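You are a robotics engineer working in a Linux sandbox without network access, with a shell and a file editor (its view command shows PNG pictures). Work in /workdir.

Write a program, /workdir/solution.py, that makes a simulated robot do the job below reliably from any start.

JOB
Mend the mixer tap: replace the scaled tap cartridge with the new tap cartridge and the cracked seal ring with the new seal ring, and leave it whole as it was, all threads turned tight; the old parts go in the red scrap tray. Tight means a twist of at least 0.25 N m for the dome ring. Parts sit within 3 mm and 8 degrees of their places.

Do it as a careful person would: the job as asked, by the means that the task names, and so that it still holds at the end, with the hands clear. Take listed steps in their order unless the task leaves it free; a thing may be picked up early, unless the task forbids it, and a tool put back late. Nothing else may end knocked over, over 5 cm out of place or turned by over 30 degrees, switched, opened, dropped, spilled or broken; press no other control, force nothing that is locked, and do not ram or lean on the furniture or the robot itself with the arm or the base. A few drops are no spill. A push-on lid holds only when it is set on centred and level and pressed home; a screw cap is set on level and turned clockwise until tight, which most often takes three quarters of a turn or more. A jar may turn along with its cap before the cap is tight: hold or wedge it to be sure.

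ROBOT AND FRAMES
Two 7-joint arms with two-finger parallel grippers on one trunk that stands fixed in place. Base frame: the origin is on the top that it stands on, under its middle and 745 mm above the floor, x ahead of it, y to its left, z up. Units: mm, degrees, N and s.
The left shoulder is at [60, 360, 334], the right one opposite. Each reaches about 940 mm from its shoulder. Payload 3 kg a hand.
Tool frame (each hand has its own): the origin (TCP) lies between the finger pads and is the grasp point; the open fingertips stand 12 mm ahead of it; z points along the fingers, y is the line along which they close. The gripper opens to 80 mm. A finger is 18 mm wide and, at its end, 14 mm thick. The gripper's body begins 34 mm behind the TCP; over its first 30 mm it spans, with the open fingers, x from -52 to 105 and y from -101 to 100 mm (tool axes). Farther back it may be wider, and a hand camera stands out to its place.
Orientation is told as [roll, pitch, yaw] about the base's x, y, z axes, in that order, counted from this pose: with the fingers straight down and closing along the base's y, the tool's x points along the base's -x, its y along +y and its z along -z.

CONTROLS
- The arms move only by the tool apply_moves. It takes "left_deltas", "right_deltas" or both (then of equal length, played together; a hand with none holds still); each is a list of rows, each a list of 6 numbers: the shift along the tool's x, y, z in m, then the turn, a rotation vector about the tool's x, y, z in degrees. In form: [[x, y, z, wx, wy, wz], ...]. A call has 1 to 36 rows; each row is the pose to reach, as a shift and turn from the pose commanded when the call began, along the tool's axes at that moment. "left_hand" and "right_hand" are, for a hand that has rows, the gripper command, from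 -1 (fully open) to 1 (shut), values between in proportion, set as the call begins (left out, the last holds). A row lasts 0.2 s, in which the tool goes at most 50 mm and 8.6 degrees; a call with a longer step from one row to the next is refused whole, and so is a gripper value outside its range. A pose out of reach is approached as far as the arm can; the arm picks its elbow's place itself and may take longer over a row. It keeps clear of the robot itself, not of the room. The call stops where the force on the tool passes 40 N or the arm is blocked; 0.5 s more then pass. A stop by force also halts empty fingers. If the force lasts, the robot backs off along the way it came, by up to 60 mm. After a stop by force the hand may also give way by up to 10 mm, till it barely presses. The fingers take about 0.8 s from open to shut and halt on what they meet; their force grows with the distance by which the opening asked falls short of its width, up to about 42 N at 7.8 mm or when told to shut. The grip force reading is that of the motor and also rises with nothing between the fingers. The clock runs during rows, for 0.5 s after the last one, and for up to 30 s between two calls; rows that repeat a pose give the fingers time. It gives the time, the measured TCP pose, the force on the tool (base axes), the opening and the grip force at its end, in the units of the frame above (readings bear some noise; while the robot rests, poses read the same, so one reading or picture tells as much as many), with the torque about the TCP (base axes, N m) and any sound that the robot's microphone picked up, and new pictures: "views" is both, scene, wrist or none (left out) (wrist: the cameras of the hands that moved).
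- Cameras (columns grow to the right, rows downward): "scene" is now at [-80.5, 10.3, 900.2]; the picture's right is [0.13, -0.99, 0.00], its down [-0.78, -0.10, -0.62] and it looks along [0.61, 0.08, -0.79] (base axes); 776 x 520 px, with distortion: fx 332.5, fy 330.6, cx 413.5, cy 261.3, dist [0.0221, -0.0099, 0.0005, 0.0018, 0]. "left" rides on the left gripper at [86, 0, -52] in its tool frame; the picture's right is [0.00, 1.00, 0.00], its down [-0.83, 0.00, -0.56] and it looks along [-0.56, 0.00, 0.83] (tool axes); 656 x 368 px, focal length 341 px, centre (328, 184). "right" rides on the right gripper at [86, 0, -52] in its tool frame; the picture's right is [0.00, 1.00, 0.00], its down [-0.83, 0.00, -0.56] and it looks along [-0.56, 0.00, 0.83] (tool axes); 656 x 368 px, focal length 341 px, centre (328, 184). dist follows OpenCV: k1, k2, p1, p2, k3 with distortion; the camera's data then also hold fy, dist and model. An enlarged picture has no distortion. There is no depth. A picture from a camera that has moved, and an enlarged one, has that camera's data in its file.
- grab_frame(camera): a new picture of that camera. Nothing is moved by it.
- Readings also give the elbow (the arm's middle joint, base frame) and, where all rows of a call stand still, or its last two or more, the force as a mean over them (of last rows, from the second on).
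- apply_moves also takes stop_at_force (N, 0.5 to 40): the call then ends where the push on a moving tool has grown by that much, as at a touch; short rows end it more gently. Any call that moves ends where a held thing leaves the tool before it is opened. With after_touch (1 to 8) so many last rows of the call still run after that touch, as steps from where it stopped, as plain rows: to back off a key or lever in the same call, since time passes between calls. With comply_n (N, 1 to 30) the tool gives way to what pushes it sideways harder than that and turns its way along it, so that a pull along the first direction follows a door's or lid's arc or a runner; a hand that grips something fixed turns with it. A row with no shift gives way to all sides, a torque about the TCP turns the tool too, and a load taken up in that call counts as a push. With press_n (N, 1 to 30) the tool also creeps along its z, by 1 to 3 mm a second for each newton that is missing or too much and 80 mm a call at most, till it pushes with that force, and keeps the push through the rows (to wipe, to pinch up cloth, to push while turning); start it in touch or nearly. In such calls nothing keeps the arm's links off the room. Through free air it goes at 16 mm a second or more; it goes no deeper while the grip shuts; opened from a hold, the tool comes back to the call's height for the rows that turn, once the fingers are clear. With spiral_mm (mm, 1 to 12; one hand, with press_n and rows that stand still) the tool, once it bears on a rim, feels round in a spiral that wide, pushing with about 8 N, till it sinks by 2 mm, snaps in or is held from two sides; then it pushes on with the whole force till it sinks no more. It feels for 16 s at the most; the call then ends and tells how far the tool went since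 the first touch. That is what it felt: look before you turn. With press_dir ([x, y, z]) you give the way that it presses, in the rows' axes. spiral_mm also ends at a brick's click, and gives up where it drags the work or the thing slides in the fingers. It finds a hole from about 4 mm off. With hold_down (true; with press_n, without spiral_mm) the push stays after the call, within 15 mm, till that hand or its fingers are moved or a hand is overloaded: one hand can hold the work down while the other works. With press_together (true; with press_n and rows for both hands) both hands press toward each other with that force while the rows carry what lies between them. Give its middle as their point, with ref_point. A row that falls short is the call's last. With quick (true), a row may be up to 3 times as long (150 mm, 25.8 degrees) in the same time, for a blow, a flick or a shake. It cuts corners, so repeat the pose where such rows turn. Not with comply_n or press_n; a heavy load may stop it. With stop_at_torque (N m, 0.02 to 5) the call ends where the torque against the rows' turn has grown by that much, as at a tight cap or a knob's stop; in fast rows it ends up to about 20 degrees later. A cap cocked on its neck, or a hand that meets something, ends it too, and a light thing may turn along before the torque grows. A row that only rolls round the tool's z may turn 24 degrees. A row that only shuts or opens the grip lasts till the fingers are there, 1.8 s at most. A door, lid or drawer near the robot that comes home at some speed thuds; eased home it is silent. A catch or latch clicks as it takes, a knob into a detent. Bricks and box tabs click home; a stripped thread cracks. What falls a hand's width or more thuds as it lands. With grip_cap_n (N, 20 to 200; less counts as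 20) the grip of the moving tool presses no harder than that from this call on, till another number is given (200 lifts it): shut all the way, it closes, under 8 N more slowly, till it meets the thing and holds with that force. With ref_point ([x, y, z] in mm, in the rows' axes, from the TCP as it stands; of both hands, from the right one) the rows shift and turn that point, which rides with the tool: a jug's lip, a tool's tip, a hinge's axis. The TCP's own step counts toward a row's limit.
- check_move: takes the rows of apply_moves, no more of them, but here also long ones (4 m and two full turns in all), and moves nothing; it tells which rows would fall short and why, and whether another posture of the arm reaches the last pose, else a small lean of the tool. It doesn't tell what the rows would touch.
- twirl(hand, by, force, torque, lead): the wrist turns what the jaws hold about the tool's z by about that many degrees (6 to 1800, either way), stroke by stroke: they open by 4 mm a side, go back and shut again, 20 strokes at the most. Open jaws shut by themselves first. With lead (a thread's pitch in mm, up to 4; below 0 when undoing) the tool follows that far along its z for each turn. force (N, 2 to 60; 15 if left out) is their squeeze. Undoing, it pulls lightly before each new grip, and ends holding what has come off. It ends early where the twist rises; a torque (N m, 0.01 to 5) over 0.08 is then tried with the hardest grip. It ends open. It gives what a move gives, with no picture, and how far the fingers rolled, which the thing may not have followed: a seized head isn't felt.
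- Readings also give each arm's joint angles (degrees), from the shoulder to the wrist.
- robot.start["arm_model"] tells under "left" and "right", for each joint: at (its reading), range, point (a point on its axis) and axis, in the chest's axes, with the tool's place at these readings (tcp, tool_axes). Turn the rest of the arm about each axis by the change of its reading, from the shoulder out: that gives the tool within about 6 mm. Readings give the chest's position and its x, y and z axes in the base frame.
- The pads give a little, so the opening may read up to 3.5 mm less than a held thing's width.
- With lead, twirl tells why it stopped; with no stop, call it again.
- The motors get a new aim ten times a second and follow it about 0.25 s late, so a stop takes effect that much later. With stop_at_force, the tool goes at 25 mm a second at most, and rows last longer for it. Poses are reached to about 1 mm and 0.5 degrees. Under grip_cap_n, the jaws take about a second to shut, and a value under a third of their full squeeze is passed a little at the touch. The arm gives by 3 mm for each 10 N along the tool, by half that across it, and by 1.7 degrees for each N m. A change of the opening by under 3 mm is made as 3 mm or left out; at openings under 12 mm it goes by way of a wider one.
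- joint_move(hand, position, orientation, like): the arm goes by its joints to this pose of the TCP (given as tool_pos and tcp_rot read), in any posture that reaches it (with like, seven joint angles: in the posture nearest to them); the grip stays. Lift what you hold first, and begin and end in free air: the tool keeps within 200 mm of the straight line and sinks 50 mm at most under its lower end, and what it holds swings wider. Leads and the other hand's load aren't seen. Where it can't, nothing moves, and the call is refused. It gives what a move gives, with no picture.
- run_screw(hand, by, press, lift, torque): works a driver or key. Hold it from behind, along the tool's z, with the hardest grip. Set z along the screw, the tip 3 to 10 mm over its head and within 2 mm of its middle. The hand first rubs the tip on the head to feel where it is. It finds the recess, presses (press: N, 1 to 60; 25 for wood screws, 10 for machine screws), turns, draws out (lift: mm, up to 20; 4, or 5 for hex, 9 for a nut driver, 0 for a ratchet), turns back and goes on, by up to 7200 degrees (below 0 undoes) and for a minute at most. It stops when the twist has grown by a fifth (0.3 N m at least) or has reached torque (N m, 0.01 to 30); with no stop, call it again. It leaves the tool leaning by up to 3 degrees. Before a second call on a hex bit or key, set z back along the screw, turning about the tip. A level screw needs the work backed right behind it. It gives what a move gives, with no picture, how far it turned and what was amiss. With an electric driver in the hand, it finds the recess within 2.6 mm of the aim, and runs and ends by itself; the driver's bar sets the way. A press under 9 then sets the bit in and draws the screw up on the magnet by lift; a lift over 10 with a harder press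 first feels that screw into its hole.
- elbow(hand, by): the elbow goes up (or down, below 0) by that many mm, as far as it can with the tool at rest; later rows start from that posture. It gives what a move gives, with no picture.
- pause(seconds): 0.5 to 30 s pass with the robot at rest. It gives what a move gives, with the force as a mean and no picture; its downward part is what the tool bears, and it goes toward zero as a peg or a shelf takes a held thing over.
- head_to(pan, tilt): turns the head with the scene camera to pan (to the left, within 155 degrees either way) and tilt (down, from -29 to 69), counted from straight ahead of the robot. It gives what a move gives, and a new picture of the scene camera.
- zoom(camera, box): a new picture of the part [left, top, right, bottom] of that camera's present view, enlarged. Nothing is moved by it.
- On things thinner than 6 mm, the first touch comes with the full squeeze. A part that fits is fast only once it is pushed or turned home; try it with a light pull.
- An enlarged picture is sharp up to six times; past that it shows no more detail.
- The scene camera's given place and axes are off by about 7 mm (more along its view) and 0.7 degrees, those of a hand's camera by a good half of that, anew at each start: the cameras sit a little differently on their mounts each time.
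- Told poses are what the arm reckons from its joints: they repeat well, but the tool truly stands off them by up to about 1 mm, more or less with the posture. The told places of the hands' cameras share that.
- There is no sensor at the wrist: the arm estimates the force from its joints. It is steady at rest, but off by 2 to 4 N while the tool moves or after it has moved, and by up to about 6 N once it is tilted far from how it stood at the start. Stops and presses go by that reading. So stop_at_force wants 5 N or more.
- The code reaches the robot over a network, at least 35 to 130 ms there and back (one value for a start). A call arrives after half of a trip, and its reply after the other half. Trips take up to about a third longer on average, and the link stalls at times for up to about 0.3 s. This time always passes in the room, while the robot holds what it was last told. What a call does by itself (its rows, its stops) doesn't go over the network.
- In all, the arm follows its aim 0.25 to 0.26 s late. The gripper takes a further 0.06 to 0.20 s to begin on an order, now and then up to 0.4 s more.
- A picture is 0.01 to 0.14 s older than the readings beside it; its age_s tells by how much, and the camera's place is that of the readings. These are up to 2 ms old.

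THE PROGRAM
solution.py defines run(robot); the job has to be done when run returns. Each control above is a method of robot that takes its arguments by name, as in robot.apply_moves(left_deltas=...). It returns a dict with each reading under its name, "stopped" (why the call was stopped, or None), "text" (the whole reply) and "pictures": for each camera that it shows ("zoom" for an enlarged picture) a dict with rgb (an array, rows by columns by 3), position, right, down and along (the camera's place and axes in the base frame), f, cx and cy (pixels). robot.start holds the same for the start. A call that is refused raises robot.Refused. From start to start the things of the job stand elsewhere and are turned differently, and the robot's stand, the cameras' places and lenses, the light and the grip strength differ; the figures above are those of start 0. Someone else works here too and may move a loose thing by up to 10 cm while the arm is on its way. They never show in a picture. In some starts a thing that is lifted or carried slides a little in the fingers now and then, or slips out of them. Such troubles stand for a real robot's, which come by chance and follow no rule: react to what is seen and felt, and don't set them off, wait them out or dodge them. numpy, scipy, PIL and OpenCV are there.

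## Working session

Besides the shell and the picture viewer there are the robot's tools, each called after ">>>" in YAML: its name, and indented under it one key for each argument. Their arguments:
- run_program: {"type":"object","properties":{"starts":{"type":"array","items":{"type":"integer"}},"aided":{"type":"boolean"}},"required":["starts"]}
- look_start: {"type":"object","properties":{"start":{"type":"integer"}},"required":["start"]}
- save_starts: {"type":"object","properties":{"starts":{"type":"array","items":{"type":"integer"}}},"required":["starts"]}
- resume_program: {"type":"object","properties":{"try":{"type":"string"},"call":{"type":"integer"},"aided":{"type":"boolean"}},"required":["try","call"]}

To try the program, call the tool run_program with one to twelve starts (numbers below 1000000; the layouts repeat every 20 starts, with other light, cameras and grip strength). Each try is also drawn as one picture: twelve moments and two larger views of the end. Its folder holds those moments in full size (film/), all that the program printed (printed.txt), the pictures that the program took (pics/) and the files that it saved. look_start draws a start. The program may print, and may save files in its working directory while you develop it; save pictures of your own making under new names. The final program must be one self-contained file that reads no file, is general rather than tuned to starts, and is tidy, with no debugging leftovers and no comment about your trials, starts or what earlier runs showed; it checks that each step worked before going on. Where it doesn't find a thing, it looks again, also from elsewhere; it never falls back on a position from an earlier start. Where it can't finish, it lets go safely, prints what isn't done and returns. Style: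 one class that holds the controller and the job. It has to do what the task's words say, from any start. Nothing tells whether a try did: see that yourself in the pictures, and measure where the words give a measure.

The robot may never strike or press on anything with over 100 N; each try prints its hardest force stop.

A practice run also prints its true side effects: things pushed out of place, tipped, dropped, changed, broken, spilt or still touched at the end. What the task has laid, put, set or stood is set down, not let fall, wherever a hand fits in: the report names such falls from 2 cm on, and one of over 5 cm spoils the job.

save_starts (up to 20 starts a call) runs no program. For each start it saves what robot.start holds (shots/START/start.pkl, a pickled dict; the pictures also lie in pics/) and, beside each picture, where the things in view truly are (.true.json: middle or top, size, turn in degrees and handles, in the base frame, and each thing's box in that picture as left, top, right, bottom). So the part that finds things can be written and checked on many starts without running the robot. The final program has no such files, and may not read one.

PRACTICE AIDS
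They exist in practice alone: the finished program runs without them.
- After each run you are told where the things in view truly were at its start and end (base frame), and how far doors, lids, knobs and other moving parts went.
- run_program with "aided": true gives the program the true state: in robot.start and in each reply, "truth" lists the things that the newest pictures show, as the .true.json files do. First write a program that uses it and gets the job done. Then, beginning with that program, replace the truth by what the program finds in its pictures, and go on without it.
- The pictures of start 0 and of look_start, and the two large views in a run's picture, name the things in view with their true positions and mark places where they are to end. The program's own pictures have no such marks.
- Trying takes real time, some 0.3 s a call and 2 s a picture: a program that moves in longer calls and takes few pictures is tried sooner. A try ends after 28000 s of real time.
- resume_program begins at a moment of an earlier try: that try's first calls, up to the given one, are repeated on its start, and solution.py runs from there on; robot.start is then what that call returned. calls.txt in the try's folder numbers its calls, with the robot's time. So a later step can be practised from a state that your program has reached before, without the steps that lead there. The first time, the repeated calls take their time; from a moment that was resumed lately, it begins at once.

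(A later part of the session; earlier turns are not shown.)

```bash
cd /workdir; ls; wc -l src/*.py dev/*.py; cat mk.sh; sed -n 1,330p src/d_job.py
```

```text
dev
m_scene.png
mk.sh
pics
runs
shots
solution.py
src
start0
v.png
v2.png
   141 src/a_geometry.py
   194 src/b_vision.py
   160 src/c_shapes.py
   738 src/d_job.py
    68 dev/base.py
     9 dev/d1.py
    27 dev/d2.py
    33 dev/d3.py
    11 dev/d4.py
     9 dev/d5.py
    18 dev/d6.py
     9 dev/d7.py
     8 dev/d8.py
    16 dev/d9.py
    24 dev/data.py
    21 dev/drop.py
    23 dev/e1.py
    31 dev/e10.py
    15 dev/e11.py
    22 dev/e12.py
    17 dev/e13.py
    20 dev/e14.py
    17 dev/e15.py
    20 dev/e16.py
    25 dev/e17.py
    24 dev/e2.py
    15 dev/e3.py
    31 dev/e4.py
    11 dev/e5.py
    18 dev/e6.py
    23 dev/e7.py
    23 dev/e8.py
    16 dev/e9.py
     3 dev/ed.py
    20 dev/g1.py
    24 dev/g2.py
    21 dev/g3.py
    11 dev/g4.py
    43 dev/g5.py
    17 dev/g6.py
    17 dev/g7.py
    40 dev/geo.py
    12 dev/lay.py
    20 dev/lib.py
     8 dev/mont.py
    30 dev/off.py
    11 dev/t1.py
    19 dev/t2.py
    12 dev/t3.py
    13 dev/t4.py
    19 dev/t5.py
    18 dev/t6.py
    11 dev/t7.py
     7 dev/v1.py
     7 dev/v2.py
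     7 dev/v3.py
    70 dev/wrap.py
  2297 total
#!/bin/bash
cd /workdir
if [ "$1" = final ]; then cat src/*.py > solution.py; else cat src/*.py dev/wrap.py "$@" > solution.py; fi
python3 -c "
import ast;ast.parse(open('solution.py').read())
exec(open('solution.py').read().replace(\"open('dev.txt', 'w')\",'None'))"


# ---------------------------------------------------------------- the job

class TapMender:
    """Drives the arms and does the job. The right hand works; the left fetches what is out of its reach."""

    def __init__(self, robot):
        self.robot, self.reading, self.mounts = robot, dict(robot.start), {}
        self.hand, self.aim = "left", None
        self.held, self.in_hand, self.way = None, None, None
        all_round, square = range(0, 360, 15), (90, 0, 180, 270)
        cartridge_leans = [(0, (0, 30, 60)), (-90, all_round)]
        lying = (side_grips(16, 34.4, 90, (0, 180), 2000) + side_grips(34, 67.6, 90, (90, 270), 2300, give=6)
                 + side_grips(16, 50.0, 90, (45, 135, 225, 315), 2600, give=19))
        self.table = make_thing("table", TABLE)
        self.table.pose = np.eye(4)
        self.board = make_thing("board", BOARD + TAP, BOARD_BULK, [(0, range(0, 360, 4))])
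        self.tap = make_thing("tap", TAP)
        self.tray = make_thing("scrap tray", TRAY, TRAY_BULK, [(0, range(0, 180, 8))])
        self.leaflet = make_thing("leaflet", LEAFLET, LEAFLET_BULK, [(0, range(0, 360, 4))])
        self.lever = make_thing(
            "lever", LEVER, LEVER[:2], [(0, range(0, 360, 10))],
            seat=115.0, grips=grips([14.5], 44.6, (90, 270, 60, 120, 240, 300)), side_grips=side_grips(11, 44.6, 50))
        self.dome = make_thing(
            "dome ring", DOME, DOME[:1], [(0, [0]), (180, [0])],
            seat=86.0, grips=grips([14.5], 49.0, all_round), side_grips=side_grips(12, 49.0, 50))
        self.old_cartridge = make_thing(
            "old cartridge", cartridge_shape(ANY, ANY, ANY), None, cartridge_leans, (BLUE, -1, 0.04),
            seat=64.0, grips=grips([63.5], 8.0, square), side_grips=lying)
        self.cartridge = make_thing(
            "new cartridge", cartridge_shape(BLUE, WHITE, BRASS), None, cartridge_leans, (BLUE, -1, 1),
            seat=64.0, grips=grips([63.5], 8.0, square), side_grips=side_grips(46, 24.1, 70) + lying)
        self.old_seal = make_thing(
            "old seal ring", seal_shape(ANY, ANY), None, [(0, [0])], (GREEN, -1, 0.015),
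            seat=96.2, grips=grips([8, 11.7], 37.0, all_round, give=27), side_grips=side_grips(3, 37.0, 90, (0, 180), give=27))
        self.seal = make_thing(
            "new seal ring", seal_shape(GREEN, NOT_GREEN), None, [(0, [0])], (GREEN, 0.015, 1),
            seat=96.2, grips=grips([8, 11.7], 37.0, all_round, give=22), side_grips=side_grips(3, 37.0, 50, give=22),
            wall_grips=grips([14.5], 7.7, all_round, aside=14.1, spare=6.6))
        self.parts = [self.lever, self.dome, self.old_cartridge, self.cartridge, self.old_seal, self.seal]
        self.things = [self.table, self.board, self.tap, self.tray, self.leaflet] + self.parts
        self.seals, self.stack = self.parts[4:], [self.cartridge, self.seal, self.dome, self.lever]
        self.jobs = [self.old_cartridge, self.old_seal] + self.stack
        self.surveyed, self.done, self.tries = False, [], 0

    # ------------------------------------------------------------ driving the hand in use

    @staticmethod
    def require(condition, trouble):
        if not condition:
            raise RuntimeError(trouble)

    def read(self, name):
        return np.array(self.reading[f"{self.hand}_{name}"], float)

    def tool(self):
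        attitude = Rotation.from_euler("xyz", self.read("tcp_rot"), degrees=True).as_matrix()
        return frame(self.read("tool_pos"), 0, attitude @ DOWN)

    def heading(self):
        return posture(self.hand, self.aim)[3]

    def pressing(self):
        return np.linalg.norm(self.read("wrist_force")) > 5.5

    def play(self, rows, **options):
        """Plays rows and keeps track of the commanded pose and the load; tells whether the call was stopped."""
        self.reading = {**self.reading, "heard": None,
                        **self.robot.apply_moves(**{f"{self.hand}_deltas": rows}, **options)}
        stopped, thing = bool(self.reading["stopped"]), self.held
        aim = after_row(self.aim, rows[-1])
        self.aim = after_row(aim, row_to(aim, self.tool()), 1.0 if stopped else 0.0 if self.pressing() else 0.35)
        if thing:
            thing.pose = self.tool() @ self.in_hand
            if self.read("grip_width") < self.way.widths[0]:
                self.held = None
                raise RuntimeError(f"the {thing.name} slipped out of the fingers")
        return stopped

    def move(self, goals, step=40.0, **options):
        """Leads the tool through these poses, dwelling at the corners; tells whether it was stopped on the way."""
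        path = [pose for here, there in zip([self.aim] + goals, goals)
                for pose in between(self.hand, here, there, step) + [there]][:-1]
        while path:
            rows = [row_to(self.aim, pose) for pose in path[:36]]
            count = next((k for k, row in enumerate(rows) if np.linalg.norm(row[3:]) > 165), len(rows))
            if self.play(rows[:count], **options):
                return True
            path = path[count:]
        return False

    def feel(self, goal, step=5.0, force=12):
        """Goes toward a pose until the tool meets something; gives the height by which it stays above it."""
        self.move([goal], step, stop_at_force=force)
        return self.tool()[2, 3] - goal[2, 3]

    def roll(self, degrees, rise=0.0, step=20.0, **options):
        """Turns the upright tool anticlockwise about its axis; tells whether it was stopped."""
        shares = np.linspace(0, 1, int(np.ceil(abs(degrees) / step)) + 1)[1:]
        return self.play([[0, 0, -rise * share / 1000, 0, 0, -degrees * share] for share in shares], **options)

    def set_opening(self, opening):
        self.play([[0.0] * 6], **{f"{self.hand}_hand": float(np.clip(1 - opening / 40, -1, 1))})

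    def relax(self):
        """Gives way until the tool no longer presses on anything."""
        for _ in range(3):
            if self.pressing():
                self.move([frame(self.read("wrist_force") / [7, 7, 3.3]) @ self.aim], 3)

    def let_go(self):
        self.relax()
        self.held = None
        if self.way:
            self.set_opening(self.way.opening)
            self.way = None

    # ------------------------------------------------------------ keeping clear

    def obstacles(self, *without):
        return [shape for thing in self.things if thing.pose is not None and thing not in without
                for shape in placed(thing.bulk, thing.pose)]

    def standing(self):
        """The obstacles that rise above the board."""
        return [shape for shape in self.obstacles(self.held) if shape.high[2] > BOARD_TOP + 2]

    def arm_parts(self, tool, opening):
        return [*placed(finger_shape(round(opening)) + PALM, tool), *placed(SLEEVE, forearm_pose(self.hand, tool))]

    def load_parts(self, tool):
        return list(placed(self.held.bulk, tool @ self.in_hand)) if self.held else []

    def is_clear(self, tools, obstacles, opening):
        return all(gap(part, shape) > 12 for tool in tools
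                   for part in self.arm_parts(tool, opening) + self.load_parts(tool) for shape in obstacles)

    def travel(self, goal):
        """Goes up, across and down to a pose, no higher than it takes to pass everything."""
        obstacles, opening = self.obstacles(self.held), float(self.read("grip_width"))
        for height in range(100, 420, 10):
            over = [raised(pose, max(0, height - pose[2, 3])) for pose in (self.aim, goal)]
            if self.is_clear(over + between(self.hand, *over, 15), obstacles, opening):
                corners = [pose for pose, last in zip(over + [goal], [self.aim] + over) if not np.allclose(pose, last)]
                self.require(not self.move(corners, 25 if self.held else 40), "the arm was stopped on its way")
                self.require(np.linalg.norm(self.tool()[:3, 3] - goal[:3, 3]) < 8, "the arm fell short")
                return
        raise RuntimeError("there is no clear way for the hand")

    def reaches(self, goal):
        rows = [row_to(self.aim, pose) for pose in between(self.hand, self.aim, goal, 100)[::-3][::-1]]
        return "fall short" not in self.robot.check_move(**{f"{self.hand}_deltas": rows})["text"]

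    def choose(self, options, thing, level, room, suits=lambda tool: True):
        """The best of (cost, tool pose, opening, tag) options at which the hand and its load fit in.

        What rises above the level and is nearer than room adds to the cost.
        """
        obstacles, best, least = self.obstacles(thing), None, np.inf
        standing = np.array([shape.high[2] > level + 2 for shape in obstacles])
        for cost, tool, opening, tag in sorted(options, key=lambda option: option[0]):
            if cost >= least or not in_range(self.hand, tool):
                continue
            for rise in (0, 25, 60):
                arm, load = self.arm_parts(raised(tool, rise), opening), self.load_parts(raised(tool, rise))
                gaps = np.array([min(gap(part, shape) for part in (arm + load if high else arm))
                                 for shape, high in zip(obstacles, standing)])
                cost += np.sum(np.maximum(room - gaps[standing], 0) ** 2) if gaps.min() > 1 else np.inf
                if cost >= least:
                    break
            if cost < least and suits(tool) and (tilt(tool) > 165 or self.reaches(tool)):
                best, least = (tool, tag), cost
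        self.require(best, f"there is no room for the hand at the {thing.name}")
        return best

    def park(self):
        self.travel(tool_pose(560, 520 * np.sign(SHOULDERS[self.hand][1]), 400, 0))

    def use(self, hand):
        """Hands the work to this arm, with the other one out of the way."""
        if hand != self.hand:
            self.park()
            self.hand = hand
            self.aim = self.tool()

    # ------------------------------------------------------------ looking

    def look(self):
        view = make_view(self.robot.grab_frame(camera=self.hand)["pictures"][self.hand], self.mounts.get(self.hand))
        view.fingers = [(finger_shape(round(float(self.read("grip_width")))), self.tool())]
        return view

    def look_round(self, point, headings):
        """Views from over a point, or as much higher as it takes, at headings from the wrist's middle."""
        views, obstacles, outward = [], self.obstacles(), at_height(point - SHOULDERS[self.hand], 0)
        point = point - outward * max(0.0, 1 - 796 / np.linalg.norm(outward))
        headings = middle_heading(self.hand, point) + np.array(headings)
        for heading in headings[::1 if self.heading() < headings.mean() else -1]:
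            goal = tool_pose(*point, heading)
            while not self.is_clear([goal], obstacles, 80):
                goal = raised(goal, 10)
            self.travel(goal)
            if self.read("grip_width") < 75:
                self.set_opening(80)
            views.append(self.look())
        return views

    def screen(self, views, thing):
        """Tells the views what may hide the thing."""
        others = [other for other in self.things[2:] if other is not thing and other.pose is not None]
        for view in views:
            view.screens = view.fingers + [(other.bulk, other.pose) for other in others]

    def ground(self, point):
        """The height of the flat top on which something would come to lie at this point."""
        tops = [shape for thing in (self.board, self.tap, self.tray) if thing.pose is not None
                for shape in placed(thing.bulk[:2 if thing is self.board else 1], thing.pose)]
        return max((top.high[2] for top in tops if (top.planes @ np.r_[point[:2], top.high[2] - 1.5, 1]).max() < 0),
                   default=0.0)

    def seeds(self, thing, view, centre, radius):
        """Poses in which the view may show the thing, each slid along its ray onto the ground there."""
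        def allowed(places):
            return np.linalg.norm(places[..., :2] - centre[:2], axis=-1) < radius

        for pose in search(thing.looks, [raised(rest, BOARD_TOP) for rest in thing.rests], view, allowed):
            middle = moved(pose, middle_of(thing.looks))
            ray = middle - view.pose[:3, 3]
            yield frame(ray / ray[2] * (self.ground(middle) - BOARD_TOP)) @ pose

    def perches(self, thing):
        """Poses in which a part may sit on the tap or, for the old seal ring, on the old cartridge."""
        if not hasattr(thing, "seat"):
            return []
        base = self.seat(thing)
        if thing is self.old_seal and self.old_cartridge.pose is not None:
            base = self.old_cartridge.pose @ frame(CARTRIDGE_SHOULDER * UP)
        rise, lean = (12, 25) if thing in self.seals else (22, 10)
        askew = [frame(rise * UP, yaw, turn("x", lean)) @ frame(yaw=-yaw) for yaw in range(0, 360, 60)]
        return [base @ place for place in [frame(rise * UP) for rise in (0, 5, 10, 16, 24, 32)] + askew]

    def plausible(self, thing, pose, views):
        """Tells whether a pose has the thing's colour and doesn't lie within something else."""
        tone, least, most = thing.hue
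        nested = [self.old_cartridge, self.old_seal]
        main, others = next(placed(thing.bulk, pose)), self.obstacles(*(nested if thing in nested else [thing]))
        free = self.on_tap(pose) or all(gap(main, shape) > -7 for shape in others)
        return free and least < tint(thing.looks, pose, views, tone) < most

    def spot(self, thing, views, centre, radius):
        """The pose of a thing in these views, or None where they don't show it."""
        def best(poses, slack, reaches, so_far=(0.0, None)):
            fits = [fit(thing.looks, pose, views, slack, reaches) for pose in poses]
            scored = [(likeness(thing.looks, pose, views), pose) for pose in fits if self.plausible(thing, pose, views)]
            return max([so_far] + scored, key=lambda pair: pair[0])

        self.screen(views, thing)
        score, pose = best([] if thing.pose is None else [thing.pose], [3, 3, 3, 2, 2, 4], (8, 5, 3, 2, 2))
        for view in [None] + views:
            if score < 0.52:
                seeds = self.seeds(thing, view, centre, radius) if view else self.perches(thing)
                score, pose = best(seeds, [5, 5, 4, 4, 4, 8], (12, 8, 5, 3, 2, 2), (score, pose))
        if pose is not None and thing is self.cartridge and not self.on_tap(pose):
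            turns = [fit(thing.looks, pose @ frame(yaw=yaw), views, [1, 1, 1, 1, 1, 8], (6, 3, 2))
                     for yaw in range(0, 360, 15)]
            pose = max(turns, key=lambda turned: np.sum(edges_found(thing.looks, turned, views) - 0.4))
        if pose is not None and tilt(pose) < 5:
            score, pose = best([frame(pose[:3, 3], bearing(pose[:3, 0]))], [2, 2, 2, 0, 0, 3], (4, 3, 2, 2))
        thing.score = score
        return pose if score > 0.35 else None

    def refit_tap(self, views):
        self.screen(views, self.tap)
        pose = fit(TAP, self.tap.pose, views, [2, 2, 0, 0, 0, 1], (6, 4, 3, 2, 2))
        if likeness(TAP, pose, views) < 0.28:
            self.mounts.pop(self.hand)
            raise RuntimeError("the tap is not where it was")
        self.tap.pose = pose

    def inspect(self, thing, hand):
        """Looks at a thing from close by and from several sides; tells whether it is there."""
        for _ in range(3):
            middle = moved(thing.pose, middle_of(thing.looks))
            at_tap = apart(middle, self.tap.pose[:3, 3]) < 30
            suits = (apart(middle, SHOULDERS[hand]) < 796) != thing.hemmed_in
            self.use(hand if suits else "left" if hand == "right" else "right")
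            if self.hand not in self.mounts:
                self.calibrate()
            height = max(100, moved(thing.pose, corners_of(thing.looks))[:, 2].max() + 55, 170 * (thing is self.tray))
            headings = (-100, 0, 100) if thing is self.cartridge and not at_tap else (-30, 60)
            views = self.look_round(at_height(self.tap.pose[:3, 3] if at_tap else middle, height), headings)
            if at_tap:
                self.refit_tap(views)
            if thing is self.tap:
                return True
            thing.pose = self.spot(thing, views, middle, 160)
            if thing.pose is None:
                return False
            if np.linalg.norm(moved(thing.pose, middle_of(thing.looks)) - middle) < 25:
                return True
        return False

    def locate(self, thing, hand="right"):
        """Finds a thing, from elsewhere if it isn't where it was; ends with this hand over it if it reaches."""
        for along in (0, 140, -120, None):
            if thing.pose is not None and self.inspect(thing, hand):
                return
            self.require(along is not None, f"the {thing.name} is not to be seen")
            self.use("right")
            lookout = moved(self.tap.pose, (along, 0, 300))
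            thing.pose = self.spot(thing, self.look_round(lookout, (-135, -45, 45, 135)), lookout, 450)

    def confirm(self, thing):
        """Takes a last look, from where the hand is, that a thing hasn't been moved."""
        view = self.look()
        self.screen([view], thing)
        pose = fit(thing.looks, thing.pose, [view], [0.5, 0.5, 0, 0, 0, 0.5], (6, 4, 3, 2))
        there = self.on_tap(pose) or likeness(thing.looks, pose, [view]) > 0.55 * thing.score
        self.require(there, f"the {thing.name} has moved")
        thing.pose = pose

    def find_board(self):
        """Finds the board roughly with the head's camera; gives the view that showed it."""
        height, width = self.robot.start["pictures"]["scene"]["rgb"].shape[:2]
        solids = [BOARD[0], TAP[0]]
        for pan in (None, 0, 35, -35):
            if pan is not None:
                self.robot.head_to(pan=pan, tilt=52)
            view = make_view(self.robot.zoom(camera="scene", box=[0, 0, width, height])["pictures"]["zoom"])
```

```bash
cd /workdir; sed -n 331,800p src/d_job.py
```

```text
            seeds = search(solids, self.board.rests, view, lambda p: (np.abs(p[..., :2] - [500, 0]) < 400).all(-1))
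            fits = [fit(solids, raised(pose, -pose[2, 3]), [view], [10, 10, 0, 0, 0, 4], (5, 3, 2)) for pose in seeds]
            scores = [likeness(solids, pose, [view]) for pose in fits]
            if max(scores, default=0) > 0.22:
                self.board.pose = self.tap.pose = fits[int(np.argmax(scores))]
                return view
        raise RuntimeError("the tap's board is not to be seen")

    def calibrate(self):
        """Measures the tap's place together with the mounting error of the hand's camera; gives the views."""
        views, pose = [], self.board.pose
        self.mounts.pop(self.hand, None)
        for height, reaches in ((300, (32, 24, 16, 10, 6, 4, 3)), (200, (12, 8, 5, 3, 2, 2))):
            views += self.look_round(moved(pose, height * UP), (-135, -45, 45, 135))
            self.screen(views, self.tap)
            for view in views:
                view.pose = view.told @ np.linalg.inv(views[0].told) @ views[0].pose
                view.screens.append(([lathe([(25, 60), (25, 140)], sides=12)], pose))
            pose = fit(self.board.looks, pose, views, [10, 10, 0, 0, 0, 3], reaches, [4, 4, 5, 0.5, 0.5, 0.5])
            self.require(likeness(self.board.looks, pose, views) > 0.3, "the hand's camera doesn't show the tap")
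        if self.hand == "right":
            self.board.pose = self.tap.pose = pose
        self.mounts[self.hand] = np.linalg.inv(views[0].told) @ views[0].pose
        return views

    # ------------------------------------------------------------ handling the parts

    def seat(self, thing, rise=0.0):
        return self.tap.pose @ frame((thing.seat + rise) * UP)

    def is_keyed(self, thing):
        return thing is self.lever or thing is self.cartridge

    def on_tap(self, pose):
        return pose is not None and apart(pose[:3, 3], self.tap.pose[:3, 3]) < 20 and pose[2, 3] > 55

    def is_seated(self, thing, rise=1.5):
        if not self.on_tap(thing.pose):
            return False
        off = np.linalg.inv(self.seat(thing)) @ thing.pose
        askew = self.is_keyed(thing) and abs(bearing(off[:3, 0])) > 6
        return np.hypot(*off[:2, 3]) < 2.2 and -2 < off[2, 3] < rise and tilt(off) < 5 and not askew

    def in_tray(self, thing):
        x, y, z = moved(np.linalg.inv(self.tray.pose) @ thing.pose, middle_of(thing.looks))
        return abs(x) < 58 and abs(y) < 38 and z < 30

    def grip_options(self, thing):
        on_stand = thing is self.seal and thing.pose[2, 3] > BOARD_TOP + 5 and not self.on_tap(thing.pose)
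        ways = thing.wall_grips if on_stand else thing.grips
        if tilt(thing.pose) > 45:
            above = frame(yaw=bearing(thing.pose[2, :2]))
            ways = [altered(way, above @ way.pose) for way in thing.side_grips]
        leaning = [altered(way, way.pose @ frame(lean=turn("y", pitch)), 3000) for way in ways for pitch in (-18, 18)]
        for way in ways + leaning:
            tool = thing.pose @ way.pose
            cost = way.cost + abs(posture(self.hand, tool)[3] - middle_heading(self.hand, tool[:3, 3]) - 45) / 10
            cost += 1000 * abs(tool[2, 1])
            if self.is_keyed(thing) and tilt(thing.pose) <= 45:
                at_seat = self.seat(thing) @ way.pose
                cost += 50 * (1 + way.pose[1, 0]) + 1500 * (not in_range("right", at_seat))
            yield cost, tool, way.opening, way

    def grip(self, thing, way):
        """Shuts the fingers on a thing and checks that they hold it."""
        self.way = way
        self.set_opening(0)
        self.require(way.widths[0] < self.read("grip_width") < way.widths[1], f"the fingers missed the {thing.name}")

    def take(self, thing, heading=None):
        """Brings the fingers round a thing that was just seen and shuts them."""
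        corners = moved(thing.pose, corners_of(thing.looks))
        options = list(self.grip_options(thing))
        if heading is not None:
            options = [(way.cost + abs(posture(self.hand, tool)[3] - heading), tool, opening, way)
                       for _, tool, opening, way in options]
        thing.hemmed_in = not thing.hemmed_in
        tool, way = self.choose(options, thing, corners[:, 2].min(), 15)
        thing.hemmed_in = False
        self.set_opening(way.opening)
        self.travel(raised(tool, corners[:, 2].max() + 30 - tool[2, 3]))
        self.confirm(thing)
        tool = thing.pose @ way.pose
        self.require(self.feel(tool) < 3, f"the fingers met something at the {thing.name}")
        self.relax()
        self.grip(thing, way)
        self.in_hand = np.linalg.inv(way.pose)
        self.in_hand[[0, 2], 3] = moved(np.linalg.inv(self.tool()), thing.pose[:3, 3])[[0, 2]]

    def pick_up(self, thing):
        if thing is self.dome and self.on_tap(thing.pose) and thing.pose[2, 3] < self.seat(thing)[2, 3] + 6:
            self.unscrew()
        else:
            self.take(thing)
        start = self.aim
        stuck = self.move([raised(start, 14)], 2) or self.tool()[2, 3] < start[2, 3] + 10
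        self.require(not stuck and self.read("wrist_force")[2] > -8, f"the {thing.name} doesn't come off")
        self.held = thing
        self.move([raised(start, 46 if thing is self.old_seal else 16)], 2)

    def check_grip(self):
        """Looks how the held thing sits in the fingers, as it may have slid; tells whether it was made out."""
        thing, view, back = self.held, self.look(), np.linalg.inv(self.tool())
        view.pose, view.screens = back @ view.pose, [(view.fingers[0][0], np.eye(4))]
        width, squash = float(self.read("grip_width")), np.eye(4)
        if thing in self.seals and 14 < width < 33:
            across = self.in_hand[1, :3]
            squash[:3, :3] -= (1 - width / 37) * np.outer(across, across)
        seeds = [nudged(np.eye(4), [x, 0, z, 0, pitch, 0]) @ self.in_hand @ squash
                 for x in (0, -5, 5) for z in (0, 6) for pitch in (0, -12, 12)]
        fits = [fit(thing.looks, seeds[0], [view], [1, 0.3, 0.3, 0.5, 1, 1], (6, 4, 3, 2))]
        fits += [fit(thing.looks, seed, [view], [3, 0.3, 3, 1.5, 4, 1], (8, 5, 3, 2, 2)) for seed in seeds]
        scores = [likeness(thing.looks, pose, [view]) - 0.02 * np.linalg.norm((pose - seeds[0])[:3, 3]) for pose in fits]
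        if max(scores[1:]) < scores[0] + 0.08:
            scores = scores[:1]
        if max(scores) > 0.3:
            self.in_hand = fits[int(np.argmax(scores))] @ np.linalg.inv(squash)
        return max(scores) > 0.3

    def can_be_righted(self, thing, pose):
        """Tells whether a thing in this pose either stands or leaves room for the grip that sets it upright."""
        way = thing.side_grips[0]
        tool = pose @ frame(yaw=bearing(pose[2, :2])) @ way.pose
        return tilt(pose) <= 45 or in_range("right", tool) and self.is_clear([tool], self.standing(), way.opening)

    def put_down(self, places, room, headings, into=None):
        """Sets the held thing down at the best of these (cost, point) places, upright if the grip allows."""
        thing = self.held
        lean = posture(self.hand, np.linalg.inv(self.in_hand))[4:]
        steep = np.linalg.norm(lean)
        shares = [0] if steep > 80 else [1 - 12 / steep, 0] if steep > 45 else [1, 0]
        options = []
        for (rank, share), heading in product(enumerate(shares), headings):
            tool = tool_pose(0, 0, 0, heading, *share * lean)
            lowest = min(moved(tool @ self.in_hand, thing.looks[0].corners)[:, 2].min(), -13.5)
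            foot = at_height(moved(tool @ self.in_hand, middle_of(thing.looks)), lowest)
            for cost, point in places:
                wanted = bearing(point - SHOULDERS[self.hand]) if share * steep > 30 else self.heading()
                options.append((cost + 3000 * rank + abs(wrapped(heading - wanted)) / 5, frame(point - foot) @ tool,
                                self.way.opening, None))
        tool, _ = self.choose(options, thing, max(point[2] for _, point in places), room,
                              lambda tool: into or self.can_be_righted(thing, tool @ self.in_hand))
        place = tool @ self.in_hand
        self.travel(raised(tool, max(30, 105 - tool[2, 3])))
        if into:
            self.confirm(into)
        if thing not in self.seals:
            self.check_grip()
        lack = self.feel(self.holding_at(place, 4)) + 4
        self.require(lack < 15, f"the {thing.name} met something on its way down")
        if not self.reading["stopped"]:
            self.feel(self.holding_at(place, -1), 1, 8)
        self.let_go()
        if tilt(thing.pose) <= 45:
            thing.pose = frame(at_height(thing.pose[:3, 3], self.ground(thing.pose[:3, 3])), bearing(thing.pose[:3, 0]))

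    def put_aside(self):
        """Sets the held thing down on a free part of the board that both arms reach."""
        points = moved(self.board.pose, [(x, y, BOARD_TOP) for x in range(-210, 211, 30) for y in range(-100, 81, 30)])
        free = np.min([np.linalg.norm(points[:, None, :2] - shape.points[::3, :2], axis=2).min(1)
                       for shape in self.standing()], axis=0)
        places = [(apart(point, self.held.pose[:3, 3]) + 3 * max(0, 90 - room), point) for point, room in zip(points, free)
                  if room > 40 and all(370 < apart(point, shoulder) < 770 for shoulder in SHOULDERS.values())]
        self.put_down(places, 25, range(0, 360, 15))

    def fetch(self, thing):
        """Ends with the right hand holding the thing from its top."""
        for _ in range(4):
            self.locate(thing)
            self.pick_up(thing)
            if self.hand == "right" and any(self.way is way for way in thing.grips):
                return
            self.put_aside()
        raise RuntimeError(f"the {thing.name} won't stand upright")

    def holding_at(self, pose, rise=0.0):
        """The tool's pose that has the held part in this pose, or so much above it."""
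        return raised(pose @ np.linalg.inv(self.in_hand), rise)

    def insert(self, seat, hover, allowance, force=12):
        """Lines the held part up so far above its seat and leads it down, a little aside if it keeps catching."""
        for aside in ((0, 0), (0, 0), (1, 0), (-1, 0), (0, 1), (0, -1), (2, 0), (-2, 0)):
            self.move([self.holding_at(seat, hover)], 3)
            self.require(self.check_grip(), f"the {self.held.name} doesn't sit right in the fingers")
            self.move([self.holding_at(seat, hover)], 3)
            over, goal = (self.holding_at(seat, rise) @ frame((*aside, 0)) for rise in (hover - 4, -2))
            self.move([over, goal], 2.5, stop_at_force=force)
            if self.held.pose[2, 3] - seat[2, 3] < allowance:
                return
        raise RuntimeError(f"the {self.held.name} doesn't go to its seat")

    def facing(self, point, heading):
        """The upright pose at a point that a held round part has when the tool is at this heading."""
        return frame(point, heading - posture(self.hand, np.linalg.inv(self.in_hand))[3])

    def regrip(self, heading):
        """Takes the dome ring anew, at the same height and this heading."""
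        height = self.tool()[2, 3]
        self.let_go()
        self.roll(heading - self.heading())
        self.move([tool_pose(*self.tap.pose[:2, 3], height, heading)], 5)
        self.grip(self.dome, self.dome.grips[0])

    def unscrew(self):
        """Turns the dome ring until a light pull finds it free, and ends holding it."""
        first = middle_heading(self.hand, self.tap.pose[:3, 3]) - 120
        self.take(self.dome, first)
        for _ in range(10):
            self.require(not self.roll(240, 1.0), "the dome ring doesn't turn")
            aim, height = self.aim, self.tool()[2, 3]
            self.move([raised(aim, 4)], 1.5)
            if self.tool()[2, 3] > height + 2.5 and self.read("wrist_force")[2] > -5:
                return
            self.move([aim], 2)
            self.regrip(first)
        raise RuntimeError("the dome ring doesn't come off its thread")

    def tighten(self):
        """Turns the dome ring down until it bears a twist well above what counts as tight."""
        first = middle_heading(self.hand, self.tap.pose[:3, 3]) + 120
        self.take(self.dome, first)
        for _ in range(14):
            slack = self.read("ft_torque")[2]
            if self.roll(-240, -1.2, 15, stop_at_torque=0.55) or self.read("ft_torque")[2] - slack > 0.35:
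                twists = []
                for _ in range(3):
                    self.roll(-3, step=1)
                    twists.append(self.read("ft_torque")[2])
                if min(max(twists), max(twists) - slack) > 0.45:
                    self.roll(1)
                    self.let_go()
                    return
            self.regrip(first)
        raise RuntimeError("the dome ring doesn't get tight")

    # ------------------------------------------------------------ the steps

    def survey(self):
        self.aim = self.tool()
        self.use("right")
        scene = self.find_board()
        views = self.calibrate()
        for part in (self.lever, self.dome, self.old_cartridge, self.old_seal):
            part.pose = self.seat(part)
        scene.fingers = []
        fit(self.board.looks, self.board.pose, [scene], np.zeros(6), (10, 6, 4, 3, 2), [4, 4, 6, 0.5, 0.5, 0.5])
        for thing in (self.leaflet, self.tray, self.cartridge, self.seal):
            thing.pose = self.spot(thing, [scene] + views[:4], self.tap.pose[:3, 3], 450)
        for thing in (self.tray, self.cartridge, self.seal):
            if thing.pose is None:
                self.locate(thing)
        self.surveyed = True

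    def take_off(self, thing):
        """Takes a part off the tap and sets it aside."""
        self.locate(thing)
        if self.on_tap(thing.pose):
            self.pick_up(thing)
            self.put_aside()
            self.locate(thing)
        self.require(not self.on_tap(thing.pose), f"the {thing.name} is still on the tap")

    def scrap(self, thing):
        """Puts an old part in the tray. The old seal ring comes out of the tap on the old cartridge's neck."""
        self.locate(self.tray, self.scrap_hand())
        self.locate(thing, self.scrap_hand())
        if not self.in_tray(thing) or self.tries < 4:
            self.pick_up(thing)
            riding = thing is self.old_cartridge and self.old_seal not in self.done
            if riding:
                self.old_seal.pose = None
            ends = [(25.0 * (39 - abs(x)), moved(self.tray.pose, (x, 0, TRAY_FLOOR))) for x in (-39, 39, -33, 33, -25, 25)]
            self.put_down(ends, 7, bearing(self.tray.pose[:3, 0]) + np.arange(0, 360, 15), self.tray)
            if riding:
                self.old_seal.pose = thing.pose @ frame(CARTRIDGE_SHOULDER * UP)
            self.locate(thing, self.hand)
        self.require(self.in_tray(thing), f"the {thing.name} isn't in the tray")
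        self.done.append(thing)

    def scrap_hand(self):
        """The hand that reaches both ends of the tray."""
        far = self.tray.pose is not None and apart(self.tray.pose[:3, 3], SHOULDERS["right"]) > 765
        return "left" if far else "right"

    def verify(self, thing):
        """Looks whether a part that was fitted is still seated."""
        self.locate(thing)
        if not self.is_seated(thing):
            self.done.remove(thing)
            raise RuntimeError(f"the {thing.name} has left its seat")

    def refit(self, thing):
        """Puts a part on the tap, unless it is there, and looks whether it is seated."""
        if self.on_tap(thing.pose):
            self.locate(thing)
        if thing is self.dome or not self.is_seated(thing):
            (self.fit_cartridge, self.fit_seal, self.fit_dome, self.fit_lever)[self.stack.index(thing)]()
            self.let_go()
            self.locate(thing)
        self.require(self.is_seated(thing), f"the {thing.name} isn't seated")
        self.done.append(thing)

    def fit_cartridge(self):
        self.locate(self.tap)
        self.fetch(self.cartridge)
        self.travel(self.holding_at(self.seat(self.cartridge), 48))
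        self.insert(self.seat(self.cartridge), 42, 2)

    def fit_seal(self):
        """Slips the squeezed ring over the stem, where it rounds out, and down the neck."""
        thing, heading = self.seal, bearing(self.tap.pose[:3, 0]) + 90
        self.verify(self.cartridge)
        neck = moved(self.cartridge.pose, CARTRIDGE_SHOULDER * UP)
        if self.on_tap(thing.pose):
            self.take(thing)
            self.held, heading = thing, self.heading()
        else:
            self.fetch(thing)
            self.travel(self.holding_at(self.facing(neck, heading), 48))
            upright = self.check_grip() and abs(self.in_hand[1, 2]) < 0.12
            self.require(upright, "the new seal ring doesn't sit right in the fingers")
            self.move([self.holding_at(self.facing(neck, heading), 42)], 3)
            self.require(self.feel(self.holding_at(self.facing(neck, heading), 24), 2.5) < 3,
                         "the new seal ring misses the stem")
        self.insert(self.facing(neck, heading), 24, 7, 9)

    def fit_dome(self):
        thing = self.dome
        if not self.on_tap(thing.pose):
            self.verify(self.seal)
        if not self.is_seated(thing, 6):
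            self.fetch(thing)
            seat = self.facing(self.seat(thing)[:3, 3], middle_heading(self.hand, self.tap.pose[:3, 3]) + 120)
            self.travel(self.holding_at(seat, 60))
            self.insert(seat, 54, 6.5)
            self.let_go()
        self.tighten()
        thing.pose = self.seat(thing)

    def fit_lever(self):
        thing = self.lever
        if not self.on_tap(thing.pose):
            self.locate(self.cartridge)
        self.fetch(thing)
        seat = frame(at_height(moved(self.cartridge.pose, 60 * UP), thing.seat), bearing(self.cartridge.pose[:3, 0]))
        self.travel(self.holding_at(seat, 32))
        self.insert(seat, 26, 4, 22)
        self.feel(raised(self.aim, -15), 0.7, 34)

    def next_step(self):
        """What has to be done next, going by where the parts were last seen: words and action."""
        if not self.surveyed:
            return "finding the tap and the parts", self.survey
        part = next(part for part in self.jobs if part not in self.done)
        above = self.stack[self.stack.index(part) + 1:] if part in self.stack else []
        if part not in self.stack and self.on_tap(part.pose):
            above = self.stack
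        for other in above[::-1]:
            if self.on_tap(other.pose):
                return f"taking the {other.name} off", lambda: self.take_off(other)
        if part in self.stack:
            return f"fitting the {part.name}", lambda: self.refit(part)
        return f"scrapping the {part.name}", lambda: self.scrap(part)

    def free_hand(self):
        """Sets down what the hand holds, if need be right where it is, and rises clear."""
        def set_aside():
            if self.held:
                self.move([raised(self.aim, 20)], 2)
                self.put_aside()

        def set_down():
            if self.held:
                self.feel(raised(self.aim, 13 - self.aim[2, 3]))

        def rise():
            self.let_go()
            self.move([raised(self.aim, max(0, 170 - self.aim[2, 3]))], 10)

        for action in (set_aside, set_down, rise):
            self.attempt("freeing the hand", action)

    def attempt(self, words, action):
        try:
            action()
            return True
        except (RuntimeError, self.robot.Refused) as trouble:
            print(f"Trouble in {words}: {trouble}")
            return False

    def run(self):
        setbacks = []
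        while len(self.done) < len(self.jobs) and len(setbacks) < 16:
            words, action = self.next_step()
            self.tries = setbacks.count(words)
            if self.tries == 6:
                break
            if not self.attempt(words, action):
                setbacks.append(words)
                self.free_hand()
        self.attempt("taking the hand clear", self.park)
        left = [("fitting the " if part in self.stack else "scrapping the ") + part.name
                for part in self.jobs if part not in self.done]
        print("Not done: " + ", ".join(left) if left else "The tap is mended.")


def run(robot):
    TapMender(robot).run()
```

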